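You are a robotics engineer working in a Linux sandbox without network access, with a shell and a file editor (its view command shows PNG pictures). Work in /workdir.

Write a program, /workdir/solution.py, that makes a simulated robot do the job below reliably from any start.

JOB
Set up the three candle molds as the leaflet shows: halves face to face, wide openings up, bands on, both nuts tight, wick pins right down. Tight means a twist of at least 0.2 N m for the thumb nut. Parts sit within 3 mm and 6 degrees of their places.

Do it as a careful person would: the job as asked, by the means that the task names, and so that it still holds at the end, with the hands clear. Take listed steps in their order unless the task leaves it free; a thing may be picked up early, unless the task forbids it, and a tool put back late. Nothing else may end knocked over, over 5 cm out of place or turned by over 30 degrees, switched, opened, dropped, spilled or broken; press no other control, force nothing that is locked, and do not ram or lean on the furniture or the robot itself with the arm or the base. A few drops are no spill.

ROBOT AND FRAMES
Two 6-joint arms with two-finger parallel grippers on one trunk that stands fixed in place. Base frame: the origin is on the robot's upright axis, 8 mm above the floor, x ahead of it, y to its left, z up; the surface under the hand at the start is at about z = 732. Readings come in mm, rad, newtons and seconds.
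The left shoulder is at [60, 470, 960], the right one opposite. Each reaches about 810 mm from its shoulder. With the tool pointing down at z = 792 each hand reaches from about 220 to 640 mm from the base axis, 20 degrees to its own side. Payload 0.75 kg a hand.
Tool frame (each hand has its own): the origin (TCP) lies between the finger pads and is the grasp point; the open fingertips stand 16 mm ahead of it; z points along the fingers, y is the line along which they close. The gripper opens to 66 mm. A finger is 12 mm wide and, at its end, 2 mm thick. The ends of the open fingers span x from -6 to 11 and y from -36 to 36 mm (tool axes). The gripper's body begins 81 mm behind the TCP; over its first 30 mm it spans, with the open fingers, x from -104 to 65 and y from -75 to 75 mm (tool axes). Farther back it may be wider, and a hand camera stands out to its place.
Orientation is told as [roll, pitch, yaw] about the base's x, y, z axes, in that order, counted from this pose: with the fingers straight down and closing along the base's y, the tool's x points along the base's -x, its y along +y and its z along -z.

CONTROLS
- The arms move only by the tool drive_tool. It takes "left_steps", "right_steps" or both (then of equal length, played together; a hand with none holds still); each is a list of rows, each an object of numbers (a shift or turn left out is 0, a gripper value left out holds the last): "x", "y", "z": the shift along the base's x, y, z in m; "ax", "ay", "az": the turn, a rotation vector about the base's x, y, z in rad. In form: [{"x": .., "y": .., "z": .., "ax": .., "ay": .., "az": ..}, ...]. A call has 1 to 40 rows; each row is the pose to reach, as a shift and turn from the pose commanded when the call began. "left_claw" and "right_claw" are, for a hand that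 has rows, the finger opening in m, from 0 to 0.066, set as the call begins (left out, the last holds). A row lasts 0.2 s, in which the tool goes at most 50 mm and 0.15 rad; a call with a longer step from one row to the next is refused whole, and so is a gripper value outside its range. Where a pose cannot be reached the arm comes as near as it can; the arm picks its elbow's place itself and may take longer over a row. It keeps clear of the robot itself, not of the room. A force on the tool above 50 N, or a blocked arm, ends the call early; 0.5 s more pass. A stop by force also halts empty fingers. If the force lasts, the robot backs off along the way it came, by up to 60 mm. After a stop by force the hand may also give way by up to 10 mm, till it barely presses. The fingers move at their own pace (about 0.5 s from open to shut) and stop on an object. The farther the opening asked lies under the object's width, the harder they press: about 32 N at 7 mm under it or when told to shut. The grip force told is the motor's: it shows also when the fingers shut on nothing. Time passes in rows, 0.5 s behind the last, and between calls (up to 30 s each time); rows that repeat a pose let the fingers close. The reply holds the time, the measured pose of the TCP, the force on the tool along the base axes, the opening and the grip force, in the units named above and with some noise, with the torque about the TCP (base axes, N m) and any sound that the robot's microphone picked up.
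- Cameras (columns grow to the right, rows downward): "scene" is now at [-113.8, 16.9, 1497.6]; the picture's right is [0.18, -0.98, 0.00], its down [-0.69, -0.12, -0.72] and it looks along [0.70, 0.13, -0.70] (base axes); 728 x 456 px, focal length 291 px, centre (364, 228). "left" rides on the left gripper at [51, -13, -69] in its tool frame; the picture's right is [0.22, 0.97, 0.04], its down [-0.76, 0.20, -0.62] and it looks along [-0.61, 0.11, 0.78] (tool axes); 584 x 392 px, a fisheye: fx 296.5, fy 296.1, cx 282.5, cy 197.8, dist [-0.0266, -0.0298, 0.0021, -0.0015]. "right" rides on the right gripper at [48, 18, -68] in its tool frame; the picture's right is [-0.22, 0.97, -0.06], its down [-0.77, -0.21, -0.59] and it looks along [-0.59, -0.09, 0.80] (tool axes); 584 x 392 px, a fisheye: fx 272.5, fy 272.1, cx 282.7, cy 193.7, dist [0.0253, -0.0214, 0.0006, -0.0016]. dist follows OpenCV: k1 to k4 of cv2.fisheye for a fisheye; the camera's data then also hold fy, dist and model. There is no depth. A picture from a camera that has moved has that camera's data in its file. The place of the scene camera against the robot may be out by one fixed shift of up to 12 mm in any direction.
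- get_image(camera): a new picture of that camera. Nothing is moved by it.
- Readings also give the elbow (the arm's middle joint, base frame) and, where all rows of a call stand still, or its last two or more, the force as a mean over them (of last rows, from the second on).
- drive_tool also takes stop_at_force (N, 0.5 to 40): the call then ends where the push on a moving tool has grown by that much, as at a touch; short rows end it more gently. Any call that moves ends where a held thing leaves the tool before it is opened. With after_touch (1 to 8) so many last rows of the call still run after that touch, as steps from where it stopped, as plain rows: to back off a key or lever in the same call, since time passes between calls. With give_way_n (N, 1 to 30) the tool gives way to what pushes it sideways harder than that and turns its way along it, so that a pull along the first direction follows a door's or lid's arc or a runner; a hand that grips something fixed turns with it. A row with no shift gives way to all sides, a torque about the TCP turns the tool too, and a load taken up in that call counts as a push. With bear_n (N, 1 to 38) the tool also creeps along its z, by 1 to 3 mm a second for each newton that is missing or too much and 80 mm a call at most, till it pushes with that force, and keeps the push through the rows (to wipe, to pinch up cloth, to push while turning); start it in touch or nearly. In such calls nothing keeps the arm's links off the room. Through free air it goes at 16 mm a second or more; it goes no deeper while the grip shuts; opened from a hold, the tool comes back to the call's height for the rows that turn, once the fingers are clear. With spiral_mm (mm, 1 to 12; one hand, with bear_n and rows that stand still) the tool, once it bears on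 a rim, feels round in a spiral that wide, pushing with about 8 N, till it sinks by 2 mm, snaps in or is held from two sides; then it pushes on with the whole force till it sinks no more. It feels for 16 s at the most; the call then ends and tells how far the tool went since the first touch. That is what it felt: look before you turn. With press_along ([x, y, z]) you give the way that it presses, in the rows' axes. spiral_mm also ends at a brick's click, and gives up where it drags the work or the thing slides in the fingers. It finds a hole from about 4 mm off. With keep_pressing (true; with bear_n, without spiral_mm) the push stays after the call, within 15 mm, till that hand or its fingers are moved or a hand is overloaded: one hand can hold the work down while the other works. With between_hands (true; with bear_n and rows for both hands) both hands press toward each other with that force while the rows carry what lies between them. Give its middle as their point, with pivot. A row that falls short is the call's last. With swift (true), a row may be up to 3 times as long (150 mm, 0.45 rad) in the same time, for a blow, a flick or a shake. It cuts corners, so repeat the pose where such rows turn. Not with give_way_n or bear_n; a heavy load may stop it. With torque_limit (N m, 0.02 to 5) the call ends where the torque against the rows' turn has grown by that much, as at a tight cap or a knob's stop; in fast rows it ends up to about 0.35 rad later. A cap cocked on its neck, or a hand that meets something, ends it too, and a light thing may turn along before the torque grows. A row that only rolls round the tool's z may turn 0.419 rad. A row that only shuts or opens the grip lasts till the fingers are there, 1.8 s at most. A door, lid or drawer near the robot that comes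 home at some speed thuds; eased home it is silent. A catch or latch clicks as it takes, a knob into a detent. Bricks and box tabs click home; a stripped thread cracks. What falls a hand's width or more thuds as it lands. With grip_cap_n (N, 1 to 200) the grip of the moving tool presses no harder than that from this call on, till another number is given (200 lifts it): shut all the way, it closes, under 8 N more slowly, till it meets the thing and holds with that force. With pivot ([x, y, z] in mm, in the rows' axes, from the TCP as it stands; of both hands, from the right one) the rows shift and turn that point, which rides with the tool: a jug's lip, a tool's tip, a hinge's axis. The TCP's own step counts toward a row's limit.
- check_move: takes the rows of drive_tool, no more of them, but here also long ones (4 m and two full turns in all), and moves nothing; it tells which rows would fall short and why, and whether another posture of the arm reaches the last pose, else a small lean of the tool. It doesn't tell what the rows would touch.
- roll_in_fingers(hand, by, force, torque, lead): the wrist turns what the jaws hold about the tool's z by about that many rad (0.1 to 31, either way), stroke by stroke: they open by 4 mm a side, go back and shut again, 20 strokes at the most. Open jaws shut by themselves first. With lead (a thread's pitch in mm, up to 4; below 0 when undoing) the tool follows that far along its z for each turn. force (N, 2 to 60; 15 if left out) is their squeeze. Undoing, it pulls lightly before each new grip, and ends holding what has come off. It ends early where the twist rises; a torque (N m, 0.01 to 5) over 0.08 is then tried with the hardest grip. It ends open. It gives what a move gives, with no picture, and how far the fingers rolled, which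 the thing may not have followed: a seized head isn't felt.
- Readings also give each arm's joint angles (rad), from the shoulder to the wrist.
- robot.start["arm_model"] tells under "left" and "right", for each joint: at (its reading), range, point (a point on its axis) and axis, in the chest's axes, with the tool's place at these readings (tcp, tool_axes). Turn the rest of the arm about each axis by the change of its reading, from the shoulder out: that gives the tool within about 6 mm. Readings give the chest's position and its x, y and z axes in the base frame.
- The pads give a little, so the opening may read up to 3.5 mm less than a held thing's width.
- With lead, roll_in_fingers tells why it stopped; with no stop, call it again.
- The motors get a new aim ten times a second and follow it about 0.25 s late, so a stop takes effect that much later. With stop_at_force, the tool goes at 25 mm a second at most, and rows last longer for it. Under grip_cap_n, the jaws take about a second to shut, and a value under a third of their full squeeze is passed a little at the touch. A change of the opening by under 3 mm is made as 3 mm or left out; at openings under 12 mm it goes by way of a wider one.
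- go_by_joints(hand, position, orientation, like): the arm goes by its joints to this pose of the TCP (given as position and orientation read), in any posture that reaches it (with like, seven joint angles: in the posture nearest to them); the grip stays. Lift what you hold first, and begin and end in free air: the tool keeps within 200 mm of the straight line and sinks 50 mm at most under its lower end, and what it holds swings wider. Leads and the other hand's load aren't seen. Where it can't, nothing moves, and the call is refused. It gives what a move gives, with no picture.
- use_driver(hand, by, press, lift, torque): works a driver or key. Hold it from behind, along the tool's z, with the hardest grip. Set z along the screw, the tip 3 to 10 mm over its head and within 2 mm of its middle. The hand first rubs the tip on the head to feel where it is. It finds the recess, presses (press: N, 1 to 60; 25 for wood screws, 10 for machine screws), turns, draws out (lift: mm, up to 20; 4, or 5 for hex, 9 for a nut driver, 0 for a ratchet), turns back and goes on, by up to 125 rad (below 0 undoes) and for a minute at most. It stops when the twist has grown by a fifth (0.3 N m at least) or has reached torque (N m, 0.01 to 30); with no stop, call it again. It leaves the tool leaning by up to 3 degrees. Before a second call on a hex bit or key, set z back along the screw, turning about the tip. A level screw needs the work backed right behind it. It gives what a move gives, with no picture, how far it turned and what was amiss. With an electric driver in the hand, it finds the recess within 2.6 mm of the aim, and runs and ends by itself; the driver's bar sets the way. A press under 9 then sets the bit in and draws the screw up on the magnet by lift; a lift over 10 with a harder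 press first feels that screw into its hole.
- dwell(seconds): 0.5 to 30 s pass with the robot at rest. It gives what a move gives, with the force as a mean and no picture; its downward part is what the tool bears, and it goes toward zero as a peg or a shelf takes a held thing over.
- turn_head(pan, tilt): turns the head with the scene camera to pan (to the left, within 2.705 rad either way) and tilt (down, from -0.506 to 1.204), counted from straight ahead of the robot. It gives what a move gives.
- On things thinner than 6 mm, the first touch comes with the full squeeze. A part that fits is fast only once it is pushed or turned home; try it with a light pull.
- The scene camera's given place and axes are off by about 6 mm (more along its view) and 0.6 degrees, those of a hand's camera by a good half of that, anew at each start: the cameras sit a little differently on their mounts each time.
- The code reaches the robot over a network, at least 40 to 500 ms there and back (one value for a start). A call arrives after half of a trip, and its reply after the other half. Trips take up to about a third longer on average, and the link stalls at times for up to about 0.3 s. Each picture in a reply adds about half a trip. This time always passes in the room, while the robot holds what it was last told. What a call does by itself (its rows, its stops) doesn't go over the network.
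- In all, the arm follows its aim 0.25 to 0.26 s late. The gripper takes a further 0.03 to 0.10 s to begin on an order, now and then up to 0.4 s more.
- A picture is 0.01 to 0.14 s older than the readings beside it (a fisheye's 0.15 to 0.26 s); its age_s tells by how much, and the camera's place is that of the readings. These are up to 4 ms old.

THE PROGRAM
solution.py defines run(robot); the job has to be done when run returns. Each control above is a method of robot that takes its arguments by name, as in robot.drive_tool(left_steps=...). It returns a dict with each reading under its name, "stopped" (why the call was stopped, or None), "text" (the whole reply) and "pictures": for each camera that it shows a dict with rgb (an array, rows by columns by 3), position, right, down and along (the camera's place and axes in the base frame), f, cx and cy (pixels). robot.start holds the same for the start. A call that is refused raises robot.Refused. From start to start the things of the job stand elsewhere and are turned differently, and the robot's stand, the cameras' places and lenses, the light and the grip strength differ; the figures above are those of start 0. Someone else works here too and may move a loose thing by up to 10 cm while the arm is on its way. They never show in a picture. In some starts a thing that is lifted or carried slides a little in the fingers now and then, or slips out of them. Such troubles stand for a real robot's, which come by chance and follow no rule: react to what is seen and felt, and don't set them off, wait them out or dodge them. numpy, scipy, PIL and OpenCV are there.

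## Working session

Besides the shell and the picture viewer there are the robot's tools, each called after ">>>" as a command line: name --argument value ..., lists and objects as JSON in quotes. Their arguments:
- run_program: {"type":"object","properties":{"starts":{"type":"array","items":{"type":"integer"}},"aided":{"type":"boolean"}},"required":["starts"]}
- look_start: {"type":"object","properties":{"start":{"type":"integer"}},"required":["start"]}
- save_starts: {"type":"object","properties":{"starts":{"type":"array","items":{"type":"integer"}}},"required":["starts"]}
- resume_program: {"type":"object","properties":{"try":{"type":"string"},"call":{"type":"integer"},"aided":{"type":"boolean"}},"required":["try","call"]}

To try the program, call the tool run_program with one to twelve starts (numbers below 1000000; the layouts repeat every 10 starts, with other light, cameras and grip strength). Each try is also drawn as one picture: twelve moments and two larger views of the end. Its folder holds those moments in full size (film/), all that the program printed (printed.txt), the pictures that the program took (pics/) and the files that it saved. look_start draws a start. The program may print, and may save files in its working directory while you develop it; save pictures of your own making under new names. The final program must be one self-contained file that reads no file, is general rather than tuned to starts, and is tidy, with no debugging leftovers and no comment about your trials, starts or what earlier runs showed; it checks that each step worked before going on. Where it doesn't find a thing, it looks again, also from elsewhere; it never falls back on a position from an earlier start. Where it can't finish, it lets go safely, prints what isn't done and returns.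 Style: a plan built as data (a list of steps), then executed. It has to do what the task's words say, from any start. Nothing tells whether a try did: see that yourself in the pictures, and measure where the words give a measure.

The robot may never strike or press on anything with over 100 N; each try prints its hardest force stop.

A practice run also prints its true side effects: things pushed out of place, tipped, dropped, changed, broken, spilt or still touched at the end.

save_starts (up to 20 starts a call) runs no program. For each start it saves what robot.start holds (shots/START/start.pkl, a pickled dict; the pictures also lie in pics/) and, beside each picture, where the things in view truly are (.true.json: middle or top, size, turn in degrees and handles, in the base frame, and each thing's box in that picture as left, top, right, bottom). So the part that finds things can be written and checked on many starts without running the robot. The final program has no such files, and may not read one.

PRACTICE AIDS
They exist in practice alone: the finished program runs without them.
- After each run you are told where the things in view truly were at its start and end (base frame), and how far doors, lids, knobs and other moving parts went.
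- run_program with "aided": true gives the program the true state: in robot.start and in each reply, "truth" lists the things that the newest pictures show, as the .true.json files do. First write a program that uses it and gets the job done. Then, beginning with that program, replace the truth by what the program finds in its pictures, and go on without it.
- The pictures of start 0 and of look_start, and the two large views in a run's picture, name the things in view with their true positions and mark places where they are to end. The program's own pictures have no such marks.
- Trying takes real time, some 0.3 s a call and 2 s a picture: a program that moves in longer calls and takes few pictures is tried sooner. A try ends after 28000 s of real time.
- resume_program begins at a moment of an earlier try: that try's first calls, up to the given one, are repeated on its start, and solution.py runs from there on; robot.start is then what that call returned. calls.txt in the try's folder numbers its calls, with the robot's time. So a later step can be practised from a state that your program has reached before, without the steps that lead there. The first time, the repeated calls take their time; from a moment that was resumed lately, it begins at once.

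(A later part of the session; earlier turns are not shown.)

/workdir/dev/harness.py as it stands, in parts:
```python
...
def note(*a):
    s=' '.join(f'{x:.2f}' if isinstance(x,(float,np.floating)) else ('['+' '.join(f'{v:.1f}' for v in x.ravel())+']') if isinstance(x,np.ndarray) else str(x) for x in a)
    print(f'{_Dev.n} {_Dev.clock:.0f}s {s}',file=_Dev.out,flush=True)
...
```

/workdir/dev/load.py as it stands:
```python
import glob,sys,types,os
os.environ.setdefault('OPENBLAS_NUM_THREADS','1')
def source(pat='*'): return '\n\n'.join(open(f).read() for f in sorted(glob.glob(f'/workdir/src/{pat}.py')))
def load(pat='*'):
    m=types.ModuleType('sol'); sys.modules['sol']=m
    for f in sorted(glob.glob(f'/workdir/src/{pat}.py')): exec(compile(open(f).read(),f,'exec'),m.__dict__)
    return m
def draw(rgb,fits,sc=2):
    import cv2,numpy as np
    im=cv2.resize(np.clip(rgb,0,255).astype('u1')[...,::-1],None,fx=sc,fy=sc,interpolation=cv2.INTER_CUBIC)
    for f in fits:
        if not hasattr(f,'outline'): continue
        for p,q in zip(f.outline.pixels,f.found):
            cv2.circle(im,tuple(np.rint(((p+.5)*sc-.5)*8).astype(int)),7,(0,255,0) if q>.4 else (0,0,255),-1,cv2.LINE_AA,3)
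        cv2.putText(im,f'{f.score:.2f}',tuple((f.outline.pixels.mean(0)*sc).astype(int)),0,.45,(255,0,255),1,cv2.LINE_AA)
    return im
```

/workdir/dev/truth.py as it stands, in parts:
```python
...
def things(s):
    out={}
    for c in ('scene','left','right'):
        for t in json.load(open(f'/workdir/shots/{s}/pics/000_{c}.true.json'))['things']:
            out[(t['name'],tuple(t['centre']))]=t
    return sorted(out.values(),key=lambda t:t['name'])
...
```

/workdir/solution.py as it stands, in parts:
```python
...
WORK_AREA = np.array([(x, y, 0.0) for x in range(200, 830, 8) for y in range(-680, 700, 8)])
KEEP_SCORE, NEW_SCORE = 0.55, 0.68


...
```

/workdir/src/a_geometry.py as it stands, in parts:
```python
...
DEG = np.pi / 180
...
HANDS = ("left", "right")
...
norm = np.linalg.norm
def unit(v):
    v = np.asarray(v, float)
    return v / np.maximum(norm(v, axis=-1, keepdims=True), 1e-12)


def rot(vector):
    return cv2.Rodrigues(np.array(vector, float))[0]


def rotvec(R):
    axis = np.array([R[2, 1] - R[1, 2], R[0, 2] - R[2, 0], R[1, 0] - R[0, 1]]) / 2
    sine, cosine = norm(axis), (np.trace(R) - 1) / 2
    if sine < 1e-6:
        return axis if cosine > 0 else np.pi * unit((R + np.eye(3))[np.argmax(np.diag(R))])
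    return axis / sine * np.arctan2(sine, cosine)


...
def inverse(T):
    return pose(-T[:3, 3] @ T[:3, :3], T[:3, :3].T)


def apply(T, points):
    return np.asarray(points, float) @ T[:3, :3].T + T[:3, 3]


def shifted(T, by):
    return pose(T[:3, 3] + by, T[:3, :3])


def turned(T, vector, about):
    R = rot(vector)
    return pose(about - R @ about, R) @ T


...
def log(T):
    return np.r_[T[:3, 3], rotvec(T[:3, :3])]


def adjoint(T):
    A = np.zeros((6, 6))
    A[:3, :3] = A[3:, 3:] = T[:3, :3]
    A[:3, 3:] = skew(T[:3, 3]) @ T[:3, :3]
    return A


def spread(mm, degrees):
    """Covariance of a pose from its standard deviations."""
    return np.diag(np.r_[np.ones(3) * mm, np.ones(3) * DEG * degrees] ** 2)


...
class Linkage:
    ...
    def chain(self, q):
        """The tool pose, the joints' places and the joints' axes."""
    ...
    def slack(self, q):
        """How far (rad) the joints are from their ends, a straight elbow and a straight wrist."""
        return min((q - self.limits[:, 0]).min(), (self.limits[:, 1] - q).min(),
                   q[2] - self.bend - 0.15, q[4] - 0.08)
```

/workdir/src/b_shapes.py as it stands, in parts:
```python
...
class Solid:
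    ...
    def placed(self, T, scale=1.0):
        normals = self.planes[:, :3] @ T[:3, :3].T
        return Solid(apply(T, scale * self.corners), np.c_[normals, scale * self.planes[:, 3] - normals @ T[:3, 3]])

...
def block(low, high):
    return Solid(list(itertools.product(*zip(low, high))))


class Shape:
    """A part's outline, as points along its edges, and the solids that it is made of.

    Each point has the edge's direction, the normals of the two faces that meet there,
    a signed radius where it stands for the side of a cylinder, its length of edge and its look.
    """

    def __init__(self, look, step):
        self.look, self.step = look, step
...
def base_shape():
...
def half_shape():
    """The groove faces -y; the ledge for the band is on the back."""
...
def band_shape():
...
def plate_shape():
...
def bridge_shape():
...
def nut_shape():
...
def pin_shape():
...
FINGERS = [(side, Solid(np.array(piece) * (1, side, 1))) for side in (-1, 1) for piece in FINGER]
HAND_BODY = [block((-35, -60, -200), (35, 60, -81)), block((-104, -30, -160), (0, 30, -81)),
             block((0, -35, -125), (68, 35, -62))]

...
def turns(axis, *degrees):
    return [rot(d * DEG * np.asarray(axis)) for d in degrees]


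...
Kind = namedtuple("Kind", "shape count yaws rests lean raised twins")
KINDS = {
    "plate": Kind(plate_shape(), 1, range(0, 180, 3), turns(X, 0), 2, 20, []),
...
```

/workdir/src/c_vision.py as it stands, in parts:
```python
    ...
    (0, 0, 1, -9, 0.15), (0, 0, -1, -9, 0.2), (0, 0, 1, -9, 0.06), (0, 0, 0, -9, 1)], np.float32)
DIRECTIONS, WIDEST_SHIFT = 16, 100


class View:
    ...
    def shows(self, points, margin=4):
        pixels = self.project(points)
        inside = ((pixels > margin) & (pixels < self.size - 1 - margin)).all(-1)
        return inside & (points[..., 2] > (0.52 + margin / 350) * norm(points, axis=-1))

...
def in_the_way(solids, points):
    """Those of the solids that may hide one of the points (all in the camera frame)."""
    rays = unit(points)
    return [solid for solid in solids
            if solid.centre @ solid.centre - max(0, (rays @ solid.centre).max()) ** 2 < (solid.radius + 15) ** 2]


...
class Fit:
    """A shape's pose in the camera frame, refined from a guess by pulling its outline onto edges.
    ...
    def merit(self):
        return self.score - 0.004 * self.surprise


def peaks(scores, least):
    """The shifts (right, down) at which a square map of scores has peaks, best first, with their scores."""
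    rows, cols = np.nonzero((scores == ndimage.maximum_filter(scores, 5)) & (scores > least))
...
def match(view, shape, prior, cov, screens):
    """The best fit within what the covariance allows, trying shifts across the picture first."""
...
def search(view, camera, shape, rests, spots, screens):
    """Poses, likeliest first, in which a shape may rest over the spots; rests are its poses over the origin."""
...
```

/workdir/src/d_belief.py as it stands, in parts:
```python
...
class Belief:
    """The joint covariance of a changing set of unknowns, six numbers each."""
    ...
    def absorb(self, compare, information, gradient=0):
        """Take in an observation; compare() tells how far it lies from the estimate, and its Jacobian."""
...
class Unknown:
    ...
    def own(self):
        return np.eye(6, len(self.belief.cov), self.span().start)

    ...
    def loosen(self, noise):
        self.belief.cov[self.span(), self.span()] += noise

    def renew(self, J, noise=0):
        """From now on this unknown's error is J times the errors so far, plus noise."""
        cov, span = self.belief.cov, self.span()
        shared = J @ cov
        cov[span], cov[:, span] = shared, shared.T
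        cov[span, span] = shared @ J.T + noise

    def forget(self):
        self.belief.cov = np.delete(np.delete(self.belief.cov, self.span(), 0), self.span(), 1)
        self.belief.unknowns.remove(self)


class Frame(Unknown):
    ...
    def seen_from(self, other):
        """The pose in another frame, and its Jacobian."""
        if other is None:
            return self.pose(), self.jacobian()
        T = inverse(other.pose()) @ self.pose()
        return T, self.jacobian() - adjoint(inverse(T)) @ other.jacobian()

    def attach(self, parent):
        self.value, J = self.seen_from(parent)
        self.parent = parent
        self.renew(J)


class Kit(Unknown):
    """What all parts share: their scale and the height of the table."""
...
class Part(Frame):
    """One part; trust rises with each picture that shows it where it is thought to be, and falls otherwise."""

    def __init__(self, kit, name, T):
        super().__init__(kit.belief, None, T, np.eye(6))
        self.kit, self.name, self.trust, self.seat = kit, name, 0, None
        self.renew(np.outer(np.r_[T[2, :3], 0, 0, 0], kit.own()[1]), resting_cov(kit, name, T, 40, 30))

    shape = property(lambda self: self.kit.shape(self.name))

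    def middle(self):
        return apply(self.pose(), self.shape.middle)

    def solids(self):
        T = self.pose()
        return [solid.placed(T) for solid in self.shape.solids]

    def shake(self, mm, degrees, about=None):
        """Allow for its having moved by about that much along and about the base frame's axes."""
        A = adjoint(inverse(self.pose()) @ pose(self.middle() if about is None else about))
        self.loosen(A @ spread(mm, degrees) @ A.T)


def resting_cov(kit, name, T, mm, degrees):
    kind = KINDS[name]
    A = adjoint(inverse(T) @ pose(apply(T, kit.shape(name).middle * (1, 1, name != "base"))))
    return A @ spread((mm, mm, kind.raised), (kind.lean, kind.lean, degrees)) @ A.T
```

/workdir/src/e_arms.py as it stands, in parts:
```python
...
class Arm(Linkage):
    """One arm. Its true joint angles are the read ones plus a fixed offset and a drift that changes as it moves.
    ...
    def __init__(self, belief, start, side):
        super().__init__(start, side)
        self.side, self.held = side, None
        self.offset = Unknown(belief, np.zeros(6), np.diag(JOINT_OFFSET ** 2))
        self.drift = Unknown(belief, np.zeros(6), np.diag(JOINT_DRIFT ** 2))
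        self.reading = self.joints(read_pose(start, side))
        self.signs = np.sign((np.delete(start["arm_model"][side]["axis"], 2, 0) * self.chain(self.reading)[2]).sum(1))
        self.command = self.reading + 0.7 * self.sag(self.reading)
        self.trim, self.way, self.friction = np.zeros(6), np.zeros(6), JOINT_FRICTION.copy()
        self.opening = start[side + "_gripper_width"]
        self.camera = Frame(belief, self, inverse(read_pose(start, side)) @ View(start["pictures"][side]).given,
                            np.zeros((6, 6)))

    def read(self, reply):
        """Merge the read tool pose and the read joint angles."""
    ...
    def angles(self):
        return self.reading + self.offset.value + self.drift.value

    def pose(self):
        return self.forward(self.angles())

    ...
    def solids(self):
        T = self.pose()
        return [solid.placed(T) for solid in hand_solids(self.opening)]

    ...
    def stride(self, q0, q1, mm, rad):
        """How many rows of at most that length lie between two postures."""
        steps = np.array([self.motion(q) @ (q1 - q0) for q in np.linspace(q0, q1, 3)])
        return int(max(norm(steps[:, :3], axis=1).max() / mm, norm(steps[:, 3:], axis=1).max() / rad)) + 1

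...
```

View /workdir/v/a.png

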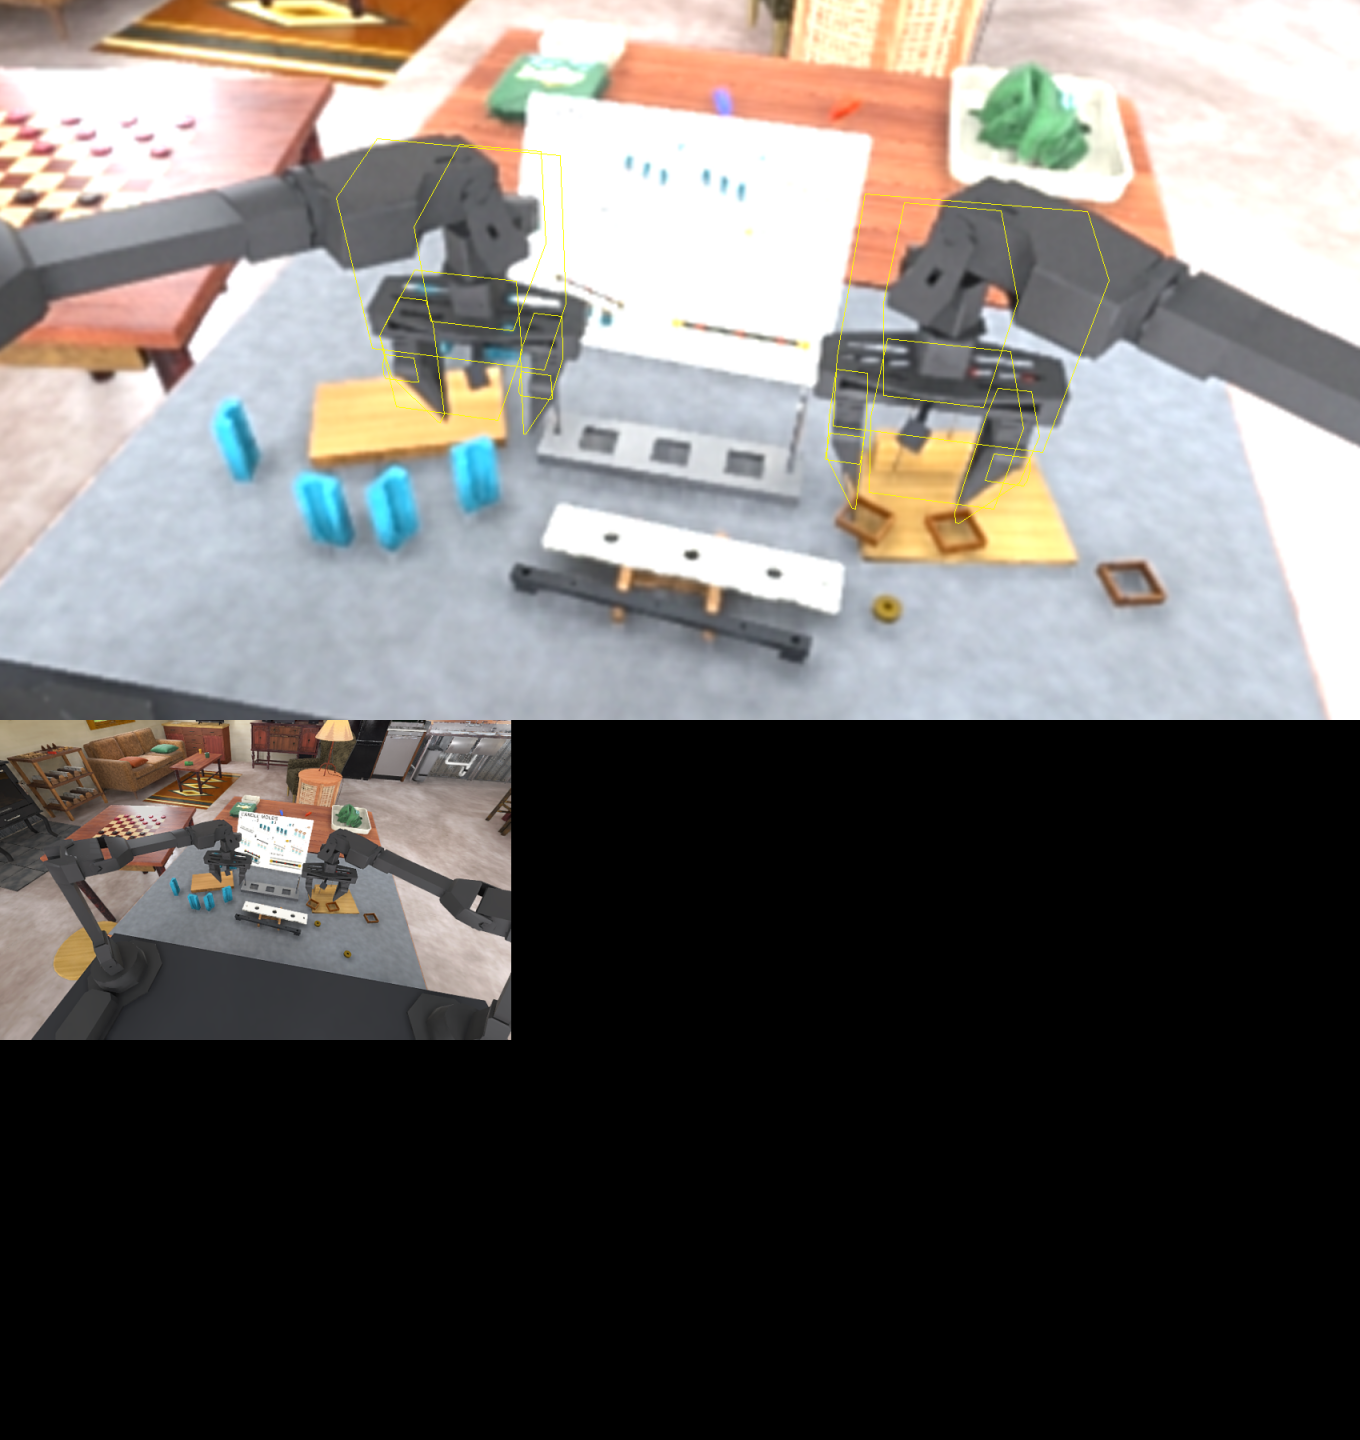

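```bash
cd /workdir && cat dev/top.py dev/truth.py dev/data.py dev/t_survey.py; python3 dev/truth.py 3
```

```text
import sys; sys.path.insert(0,'dev')
from load import *; m=load(); from sol import *
from data import *; from mont import mont
ims=[]
for st in range(10):
    S,T=shots(f'005_start{st}'); s,parts=true_parts(T); z=[P for k,P,_ in parts if k=='base'][0][2,3]
    sc=[p for c,p,r in S if c=='scene']; v=View(sc[int(sys.argv[1])])
    xs=np.arange(860,140,-2.); ys=np.arange(680,-560,-2.); G=np.stack([*np.meshgrid(xs,ys,indexing='ij'),np.full((len(xs),len(ys)),z)],-1)
    im=np.clip(v.sample(v.rgb,v.project(apply(inverse(v.given),G))),0,255).astype('u1')[...,::-1].copy()
    px=lambda x,y:(int((680-y)/2),int((860-x)/2))
    for y in(470,-470): cv2.circle(im,px(60,y),570//2,(0,255,255),1)
    for x in range(200,900,100): cv2.line(im,px(x,680),px(x,660),(0,0,255),1); cv2.circle(im,px(x,0),1,(0,0,255),-1)
    cv2.putText(im,str(st),(10,20),0,.7,(0,0,255),2); ims.append(im)
    print(st,round(s,2),[(k,P[:2,3].round(),round(heading(P[:3,0])/DEG)%180) for k,P,_ in parts if k in('base','plate','bridge')])
mont(ims,3,'v/a.png')
import json,glob,sys
def things(s):
    out={}
    for c in ('scene','left','right'):
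        for t in json.load(open(f'/workdir/shots/{s}/pics/000_{c}.true.json'))['things']:
            out[(t['name'],tuple(t['centre']))]=t
    return sorted(out.values(),key=lambda t:t['name'])
if __name__=='__main__':
    for s in sys.argv[1:]:
        print('==',s)
        last=None
        for t in things(s):
            if t['name']!=last: print('\n ' if last else ' ',t['name'],t['size'],end=': ')
            last=t['name']
            print([int(v) for v in t['centre']],int(t['yaw']),t['tilt'] or '',end='; ')
            ex=set(t)-{'name','centre','size','yaw','tilt','foot_top_z','box'}
            if ex: print({k:t[k] for k in ex})
        print()
import pickle,numpy as np
def shots(run):
    L=pickle.load(open(f'/workdir/runs/{run}/log.pkl','rb')); last=None; out=[]
    for n,k,o in L:
        if 'left_position' in o: last=o
        for c,p in o['pictures'].items(): out.append((c,p,last))
    return out,L[0][2].get('truth')
KIND={'mold base':'base','mold half':'half','mold band':'band','wick pin':'pin','pouring plate':'plate','pin bridge':'bridge','thumb nut':'nut'}
def true_parts(T):
    from sol import pose,rot,Z,DEG
    b=[t for t in T if t['name']=='mold base'][0]; s=b['size'][0]/300; out=[]
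    for t in T:
        if t['name'] not in KIND: continue
        k=KIND[t['name']]; P=pose((*t['centre'][:2],t['centre'][2]-t['size'][2]/2),rot(Z*t['yaw']*DEG))
        if k=='half': P=P@pose((0,-1.5*s,0))
        out.append((k,P,t['tilt']))
    return s,out
import sys,time; sys.path.insert(0,'dev')
from load import *; m=load('[a-f]*'); from sol import *
from data import *; from mont import mont
np.set_printoptions(precision=1,suppress=True,linewidth=220)
for st in sys.argv[1:]:
    L=pickle.load(open(f'runs/005_start{st}/log.pkl','rb'))
    S,T=shots(f'005_start{st}'); s,parts=true_parts(T); sc=Scene(L[0][2]); t=time.time(); ims=[]
    c,p,r=[x for x in S if x[0]=='scene'][1]; v=View(p); head=Frame(sc.belief,None,v.given,spread(9,.6))
    for a in sc.arms: a.read(r)
    F={}
    for n in ('plate','bridge','base'): F.update(sc.discover(v,head,n))
    ims.append(draw(v.rgb,F.values(),2)[200:592,430:1014]); print(st,'scene',[(k.name,round(f.score,2)) for k,f in F.items()],round(time.time()-t,1))
    for a in sc.arms:
        Q=[(View(p),r) for c,p,r in S if c==a.side]
        a.camera.value=find_mount([(v,66) for v,r in Q[:2]],a.camera.value); A=adjoint(inverse(a.camera.value)); a.camera.loosen(A@spread(.4,.3)@A.T)
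        for v,r in Q:
            for b in sc.arms: b.read(r)
            F=sc.follow(v,a.camera)
            for n in KINDS:
                if sum(p.trust>1 or KINDS[n].count==1 for p in sc.named(n))<KINDS[n].count: F.update(sc.discover(v,a.camera,n))
            ims.append(draw(v.rgb,F.values(),1))
    print('   t',round(time.time()-t,1),'s',round(sc.kit.scale,3),round(s,3),'tab',round(sc.kit.table,1),parts[0][1][2,3],*[a.offset.value*1e3 for a in sc.arms])
    out=[];used=set()
    for p in sc.parts:
        c=[(norm(apply(P,p.shape.middle)-p.middle()),i) for i,(k,P,_) in enumerate(parts) if k==p.name]; d,i=min(c) if c else (999,0)
        if d<15: used.add(i); out.append(f'{p.name}{p.trust}:{d:.1f}'+('' if p.name in('nut','pin') else f'/{wrap(heading(p.pose()[:3,0])-heading(parts[i][1][:3,0]),(2 if p.name=="half" else 1)*np.pi)/DEG:.0f}'))
        else: out.append(f'?{p.name}{p.trust}{p.middle().round()}')
    print('  ',*sorted(out),'MISSING',[(k,P[:2,3].round()) for i,(k,P,_) in enumerate(parts) if i not in used])
    mont(ims,3,f'v/s{st}.png')
== 3
  mold band [50.0, 47.0, 14.0]: [517, -232, 755] 42 ; [515, -309, 755] -159 ; [487, -425, 753] -168 11; 
  mold base [305.0, 73.0, 150.0]: [568, 20, 815] -86 ; 
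  mold half [43.0, 22.0, 91.0]: [741, 288, 786] 16 ; [677, 63, 786] 120 ; [460, 380, 786] 176 ; [712, 343, 786] -170 ; [575, 493, 786] 16 ; [430, 272, 786] -22 ; 
  pin bridge [305.0, 16.0, 26.0]: [327, 113, 753] 80 ; 
  pouring plate [305.0, 53.0, 8.0]: [490, -15, 765] -82 ; 
  thumb nut [28.0, 28.0, 14.0]: [481, -257, 755] 123 ; 
  wick pin [15.0, 15.0, 140.0]: [590, -243, 818] -83 2; [598, -304, 818] -83 2; [606, -364, 818] -83 2; 
```

```bash
cd /workdir && python3 dev/top.py 1 && python3 - <<'E'
import sys; sys.path.insert(0,'/workdir/dev')
from truth import *; import numpy as np
for s in range(10):
    T=things(s)+things(s+10); o={}
    for t in T:
        c=np.array(t['centre'][:2]); d=[np.linalg.norm(c-(60,y)) for y in(470,-470)]
        if t['name']=='mold base':
            u=np.array([np.cos(np.radians(t['yaw'])),np.sin(np.radians(t['yaw']))]); u*=np.sign(u[1])*t['size'][0]*.45
            o.setdefault('studs',set()).add((int(np.linalg.norm(c+u-(60,470))),int(np.linalg.norm(c-u-(60,-470)))))
        elif t['name'].split()[-1] in('half','band','pin','nut','plate','bridge'): o.setdefault(t['name'].split()[-1],set()).add('LR'[np.argmin(d)]+str(int(round(min(d),-1))))
    print(s,*[k+':'+','.join(map(str,sorted(v)[-4:])) for k,v in sorted(o.items())])
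E
```

```text
0 0.96 [('base', array([582.,  75.]), 88), ('plate', array([440.,  36.]), 85), ('bridge', array([372.,  61.]), 84)]
1 1.0 [('base', array([636.,  99.]), 89), ('plate', array([479., 130.]), 70), ('bridge', array([420., 158.]), 63)]
2 1.02 [('base', array([549.,  -9.]), 94), ('plate', array([456.,  26.]), 105), ('bridge', array([ 364., -127.]), 80)]
3 1.02 [('base', array([568.,  20.]), 94), ('plate', array([490., -15.]), 98), ('bridge', array([327., 113.]), 80)]
4 1.0 [('base', array([533., 200.]), 96), ('plate', array([417., 182.]), 75), ('bridge', array([296.,  60.]), 109)]
5 0.94 [('base', array([546.,  66.]), 87), ('plate', array([462.,  55.]), 89), ('bridge', array([317.,  20.]), 95)]
6 1.01 [('base', array([579., 121.]), 76), ('plate', array([451., 104.]), 106), ('bridge', array([349.,  27.]), 82)]
7 1.07 [('base', array([592., 153.]), 79), ('plate', array([472., 160.]), 92), ('bridge', array([400., 128.]), 100)]
8 1.03 [('base', array([635.,  86.]), 90), ('plate', array([485.,  82.]), 97), ('bridge', array([364., -50.]), 94)]
9 0.99 [('base', array([578.,  53.]), 89), ('plate', array([482.,  22.]), 94), ('bridge', array([392.,  42.]), 98)]
0 band:R450,R530,R580 bridge:L510 half:L430,L470,L670,L690 nut:R480 pin:R610,R620,R630 plate:L580 studs:(589, 663)
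1 band:R530,R540,R550 bridge:L480 half:L430,L540,L650,L660 nut:R500 pin:R590,R610,R630 plate:L540 studs:(624, 719)
2 band:R440,R480,R500 bridge:R460 half:L430,L440,L680,L710 nut:R450 pin:R540,R550,R560 plate:L590 studs:(588, 594)
3 band:R430,R480,R520 bridge:L450 half:L520,L660,L700,L740 nut:R470 pin:R560,R580 plate:R630 studs:(588, 626)
4 band:R590,R610,R670 bridge:L470 half:L370,L570,L580,L620 nut:R560 pin:R640,R670,R710 plate:L460 studs:(478, 724)
5 band:R520,R530,R570 bridge:L520 half:L410,L420,L510,L700 nut:R470 pin:R550,R570,R600 plate:L580 studs:(565, 630),(565, 631)
6 band:L500,L530,R470 bridge:L530 half:L400,L690,L720,R500 nut:L480,R490 pin:L580,L590 plate:L540 studs:(593, 668)
7 band:R490,R580,R600 bridge:L480 half:L410,L580,L640,L720 nut:R530 pin:R640,R650,R670 plate:L520 studs:(586, 696)
8 band:R520,R590,R600 bridge:R520 half:L450,L560,L630,L710 nut:R550 pin:R630,R650,R680 plate:L580 studs:(624, 709)
9 band:R480,R490,R500 bridge:L540 half:L400,L420,L730,L750 nut:R450 pin:R560,R580 plate:L620 studs:(592, 646)
```

View /workdir/v/a.png

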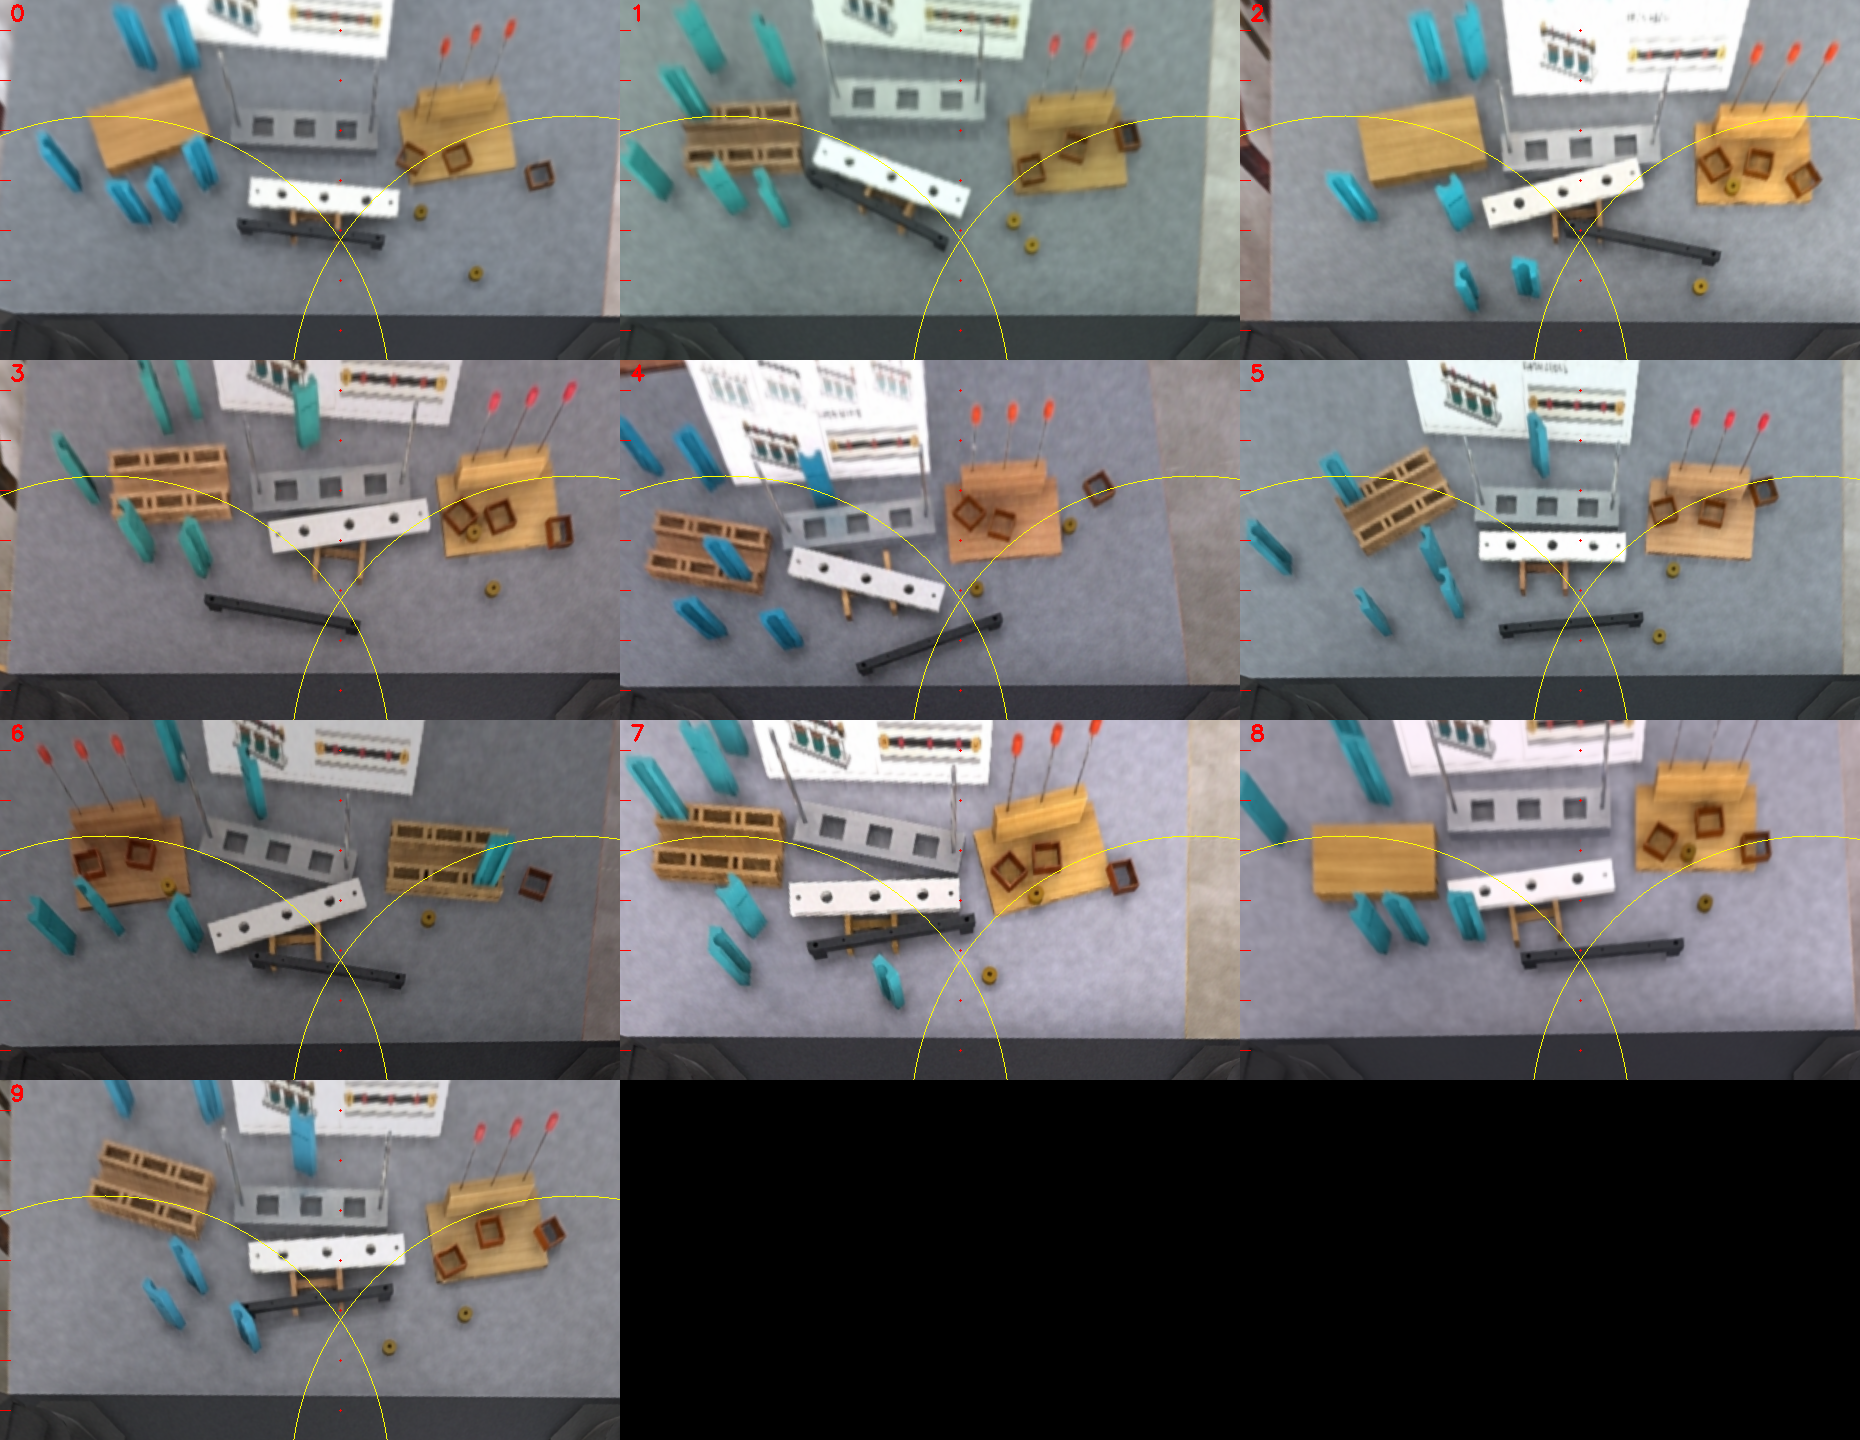

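```bash
cd /workdir && python3 - <<'E'
import re
def sub(f,a,b,n=1):
    s=open(f).read(); assert a in s,(f,a); open(f,'w').write(s.replace(a,b,n))
sub('src/b_shapes.py','''HAND_BODY = [block((-35, -60, -200), (35, 60, -81)), block((-104, -30, -160), (0, 30, -81)),
             block((0, -35, -125), (68, 35, -62))]''','''HAND_BODY = [block((-32, -75, -115), (32, 75, -81)), block((-40, -50, -230), (40, 50, -110)),
             block((-104, -25, -150), (0, 25, -81)), block((30, -30, -115), (66, 30, -60))]''')
sub('src/a_geometry.py','q[4] - 0.08)','q[4] - 0.15)')
sub('src/a_geometry.py','''def turned(''','''def backed(T, mm):
    return shifted(T, -mm * T[:3, 2])


def turned(''')
sub('src/e_arms.py','''        return int(max(norm(steps[:, :3], axis=1).max() / mm, norm(steps[:, 3:], axis=1).max() / rad)) + 1''','''        return int(max(norm(steps[:, :3], axis=1).max() / mm, norm(steps[:, 3:], axis=1).max() / rad,
                       np.abs(q1 - q0).max() / (1.6 * rad))) + 1''')
s=open('src/e_arms.py').read()
s+='''
    def raised(self, T, mm):
        """A pose that much higher, drawn in toward the shoulder where it would be out of reach."""
        T = shifted(T, max(mm, 0) * Z)
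        wrist = backed(T, self.hand)[:3, 3] - self.shoulder
        reach = np.sqrt(max((0.985 * (self.upper + self.fore)) ** 2 - wrist[2] ** 2, 0))
        return shifted(T, unit(wrist * (1, 1, 0)) * min(0, reach - norm(wrist[:2])) * (mm > 0))

    def path_slack(self, path):
        """The least slack along a path; below zero also where a joint would have to jump."""
        return min(min(map(self.slack, path)), 0.9 - np.abs(np.diff(path, axis=0)).max(initial=0))

    def cloud(self):
        """Balls (x, y, z, radius) that cover the arm."""
        T, places, _ = self.chain(self.angles())
        limbs = np.vstack([np.linspace(places[1], places[2], 6), np.linspace(places[2], places[3], 8)])
        hand = np.vstack([np.linspace(solid.centre, solid.corners, 3).reshape(-1, 3) for solid in self.solids()])
        return np.vstack([balls(limbs, 70), balls(hand, 20)])
'''
open('src/e_arms.py','w').write(s)
sub('src/e_arms.py','self.side, self.held = side, None','self.side = side')
sub('src/b_shapes.py','''class Shape:''','''def balls(centres, radius):
    return np.c_[centres, np.broadcast_to(radius, len(centres))]


class Shape:''')
sub('src/d_belief.py','''    def shake(self''','''    def cloud(self, T=None):
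        """Balls (x, y, z, radius) along its edges, where it is or at another pose."""
        return balls(apply(self.pose() if T is None else T, self.shape.points), np.abs(self.shape.radius))

    def relabel(self, R):
        """Take it as turned by R about its middle."""
        swap = turned(np.eye(4), rotvec(R), self.shape.middle)
        self.value = self.value @ swap
        self.renew(adjoint(inverse(swap)) @ self.own())

    def shake(self''')
sub('src/d_belief.py','''    shape = property(lambda self: self.kit.shape(self.name))
''','''    shape = property(lambda self: self.kit.shape(self.name))
    upright = property(lambda self: self.pose()[2, 2] > 0.9)
''')
E
cat > src/f_scene.py <<'E'
# --------------------------------------------------------------------------
# Keeping track of the parts
# --------------------------------------------------------------------------

CELL = 8
GRID = np.stack(np.meshgrid(np.arange(200, 830, CELL), np.arange(-680, 700, CELL), 0.0, indexing="ij"), -1)[:, :, 0]
WORK_AREA = GRID.reshape(-1, 3)
KEEP_SCORE, NEW_SCORE = 0.55, 0.68


class Scene:
    """The arms, the cameras and the parts as the pictures so far tell them."""

    def __init__(self, start):
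        self.belief = Belief()
        self.kit = Kit(self.belief)
        self.arms = [Arm(self.belief, start, side) for side in HANDS]
        self.parts = []

    def loose(self, name=None):
        return [part for part in self.parts if name in (None, part.name) and part.parent is None]

    def held(self, arm):
        return next((part for part in self.parts if part.parent is arm), None)

    def missing(self, name):
        return KINDS[name].count - sum(part.name == name and part.trust > 0 for part in self.parts)

    def drop(self, part):
        for child in self.parts:
            if child.parent is part:
                child.attach(None)
        self.parts.remove(part)
        part.forget()

    def screens(self, camera, but=None):
        to_camera = inverse(camera.pose())
        screens = [solid.placed(to_camera) for arm in self.arms
                   for solid in arm.solids()[:len(FINGERS) if camera is arm.camera else None]]
        for part in self.parts:
            if part is not but and part.trust > 0:
                T = to_camera @ part.pose()
                screens += [solid.placed(T) for solid in part.shape.solids]
        return screens

    def expect(self, part, camera):
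        """A part's pose in the camera frame, its Jacobian, and the covariance to search within."""
        T, J = part.seen_from(camera)
        J = J + np.outer(np.r_[inverse(T)[:3, 3], 0, 0, 0] / self.kit.scale, self.kit.own()[0])
        return T, J, 1.5 * J @ self.belief.cov @ J.T + 9 * self.fit_error(part, T)

    @staticmethod
    def fit_error(part, T):
        """The error that a fitted pose has however clear its edges are."""
        ray = inverse(T)[:3, 3] - part.shape.middle
        error = spread(0.0008 * norm(ray), 0.12 * norm(ray) / norm(part.shape.high - part.shape.low))
        error[:3, :3] += 0.004 ** 2 * np.outer(ray, ray)
        A = adjoint(pose(part.shape.middle))
        return A @ error @ A.T

    def learn(self, part, camera, fit):
        scale = self.kit.scale
        soften = np.linalg.inv(3 * np.eye(6) + fit.information @ self.fit_error(part, fit.T))

        def compare():
            T, J, _ = self.expect(part, camera)
            return log(inverse(T) @ pose(fit.T[:3, 3] * self.kit.scale / scale, fit.T[:3, :3])), J

        self.belief.absorb(compare, soften @ fit.information, soften @ fit.gradient)

    def follow(self, view, camera, focus=None):
        """Correct the known parts by a picture; gives the fits of those that it should show."""
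        fits = {}
        for part in sorted(self.parts, key=lambda part: (KINDS[part.name].count > 1, -part.trust)):
            if not view.shows(apply(part.seen_from(camera)[0], part.shape.points)).any():
                continue
            if part.parent is None:
                part.shake(*((0.1, 0.05) if part is focus or KINDS[part.name].count == 1 else ((1, 1, 0.3), (0.3, 0.3, 3))))
            T, _, cov = self.expect(part, camera)
            fit = match(view, part.shape, T, cov, self.screens(camera, part))
            if fit.extent < 25 or fit.share < 0.12:
                continue
            fits[part] = fit
            if fit.good():
                self.learn(part, camera, fit)
                part.trust = min(3, part.trust + (fit.share > 0.5 and fit.score > NEW_SCORE))
            elif fit.share > 0.6 and fit.extent > 60:
                part.trust = max(-1, part.trust - 1)
        for part in self.loose():
            if part.trust < 0 and part is not focus and part.name != "base":
                self.drop(part)
        return fits

    def try_turns(self, part, view, camera):
        """Fit a part in other headings too, and keep the best."""
        screens = self.screens(camera, part)
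        fits = []
        for R in KINDS[part.name].twins:
            T = part.pose() @ turned(np.eye(4), rotvec(R), part.shape.middle)
            fits.append((match(view, part.shape, inverse(camera.pose()) @ T,
                               resting_cov(self.kit, part.name, T, 5, 12), screens), R))
        fit, R = max(fits, key=lambda pair: pair[0].merit())
        note('  turns', part.name, *[f.score for f, _ in fits])  # DEV
        if fit.good():
            part.relabel(R)
            part.loosen(resting_cov(self.kit, part.name, part.pose(), 5, 12))
            self.learn(part, camera, fit)
        return fit

    def discover(self, view, camera, name, spots=WORK_AREA, fallen=False):
        """Add the parts of that name that the picture shows and that aren't known yet."""
        kind, found = KINDS[name], {}
        shape = self.kit.shape(name)
        rests = [pose((self.kit.table + kind.raised / 2 - (shape.corners @ R[2]).min()) * Z, rot(yaw * DEG * Z) @ R)
                 for R in kind.rests[:None if fallen else 1]
                 for yaw in (kind.yaws[:1] if name == "pin" and R[2, 2] == 1 else kind.yaws)]
        screens = self.screens(camera)
        fits, tried = [], []
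        for T in search(view, camera.pose(), shape, rests, spots, screens):
            middle = apply(T, shape.middle)
            if len(tried) < 60 and sum(norm(middle - other) < 25 for other in tried) < 6:
                tried.append(middle)
                guess = inverse(camera.pose()) @ T
                cov = resting_cov(self.kit, name, T, 8, kind.yaws.step + 1)
                ray = inverse(guess)[:3, 3] - shape.middle
                cov[:3, :3] += np.outer(ray, ray) * (self.belief.cov[0, 0] + self.belief.cov[1, 1] / (ray @ ray))
                fit = Fit(view, shape, guess, cov, in_the_way(screens, apply(guess, shape.points)), reach=5)
                fits.append((fit, T))
        for fit, T in sorted(fits, key=lambda pair: -pair[0].merit() - 0.1 * pair[0].share):
            middle = apply(fit.T, shape.middle)
            others = [apply(part.seen_from(camera)[0], shape.middle) for part in self.parts if part.name == name]
            if (fit.merit() > NEW_SCORE and fit.share > 0.6 and len(found) < kind.count
                    and all(norm(np.cross(other, unit(middle))) > 20 for other in others)):
                part = Part(self.kit, name, T)
                part.trust = 1
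                self.parts.append(part)
                self.learn(part, camera, fit)
                found[part] = fit
        return found
E
python3 - <<'E'
def sub(f,a,b,n=1):
    s=open(f).read(); assert a in s,(f,a); open(f,'w').write(s.replace(a,b,n))
import os; os.chdir('/workdir')
sub('src/c_vision.py','''        return self.score - 0.004 * self.surprise
''','''        return self.score - 0.004 * self.surprise

    def good(self):
        return self.merit() > KEEP_SCORE and self.surprise < 30
''')
sub('src/c_vision.py','DIRECTIONS, WIDEST_SHIFT = 16, 100\n','DIRECTIONS, WIDEST_SHIFT = 16, 100\nKEEP_SCORE, NEW_SCORE = 0.55, 0.68\n')
sub('src/f_scene.py','KEEP_SCORE, NEW_SCORE = 0.55, 0.68\n','')
s=open('src/b_shapes.py').read()
s=s[:s.index('KINDS = {')]+'''AS_IS = turns(X, 0)
KINDS = {
    "plate": Kind(plate_shape(), 1, range(0, 180, 3), AS_IS, 2, 20, AS_IS),
    "bridge": Kind(bridge_shape(), 1, range(0, 180, 3), turns(X, 0, 90, -90, 180), 2, 10, AS_IS),
    "base": Kind(base_shape(), 1, range(0, 180, 3), AS_IS, 0.1, 0.2, AS_IS),
    "half": Kind(half_shape(), 6, range(0, 360, 20), turns(X, 0, 90, -90) + turns(Y, 90, -90), 2, 8,
                 turns(Z, *range(0, 360, 20))),
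    "pin": Kind(pin_shape(), 3, range(0, 360, 10), turns(X, 0, 87), 3, 15, AS_IS),
    "nut": Kind(nut_shape(), 2, range(1), AS_IS, 4, 10, AS_IS),
    "band": Kind(band_shape(), 3, range(0, 90, 10), AS_IS, 6, 10, turns(Z, *range(0, 180, 30))),
}
'''
open('src/b_shapes.py','w').write(s)
E
cat > dev/sub.py <<'E'
import os; os.chdir('/workdir')
def sub(f,a,b,n=1):
    import glob
    f=glob.glob(f'src/{f}_*.py')[0] if len(f)==1 else f
    s=open(f).read(); assert a in s,(f,a); open(f,'w').write(s.replace(a,b,n))
def between(f,a,b,new):
    import glob
    f=glob.glob(f'src/{f}_*.py')[0] if len(f)==1 else f
    s=open(f).read(); i=s.index(a); j=s.index(b,i+1) if b else len(s); open(f,'w').write(s[:i]+new+s[j:])
E
python3 - <<'E'
import sys; sys.path.insert(0,'/workdir/dev')
from truth import *
print({(t['name'],t['tilt']) for s in range(20) for t in things(s)})
import pickle; s=pickle.load(open('/workdir/shots/0/start.pkl','rb')); print(s['arm_model']['left']['range'])
E
```

```text
{('pin bridge', 0), ('mold band', 10), ('mold band', 12), ('mold band', 15), ('pin bridge', 2), ('thumb nut', 0), ('wick pin', 2), ('mold band', 11), ('mold half', 0), ('pouring plate', 0), ('wick pin', 1), ('mold base', 0), ('mold band', 0)}
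[[-3.05433, 3.05433], [-1.81514, 1.22173], [0.0, 0.0], [0.03491, 3.10669], [-3.05433, 3.05433], [-1.8326, 2.19911], [-3.05433, 3.05433]]
```

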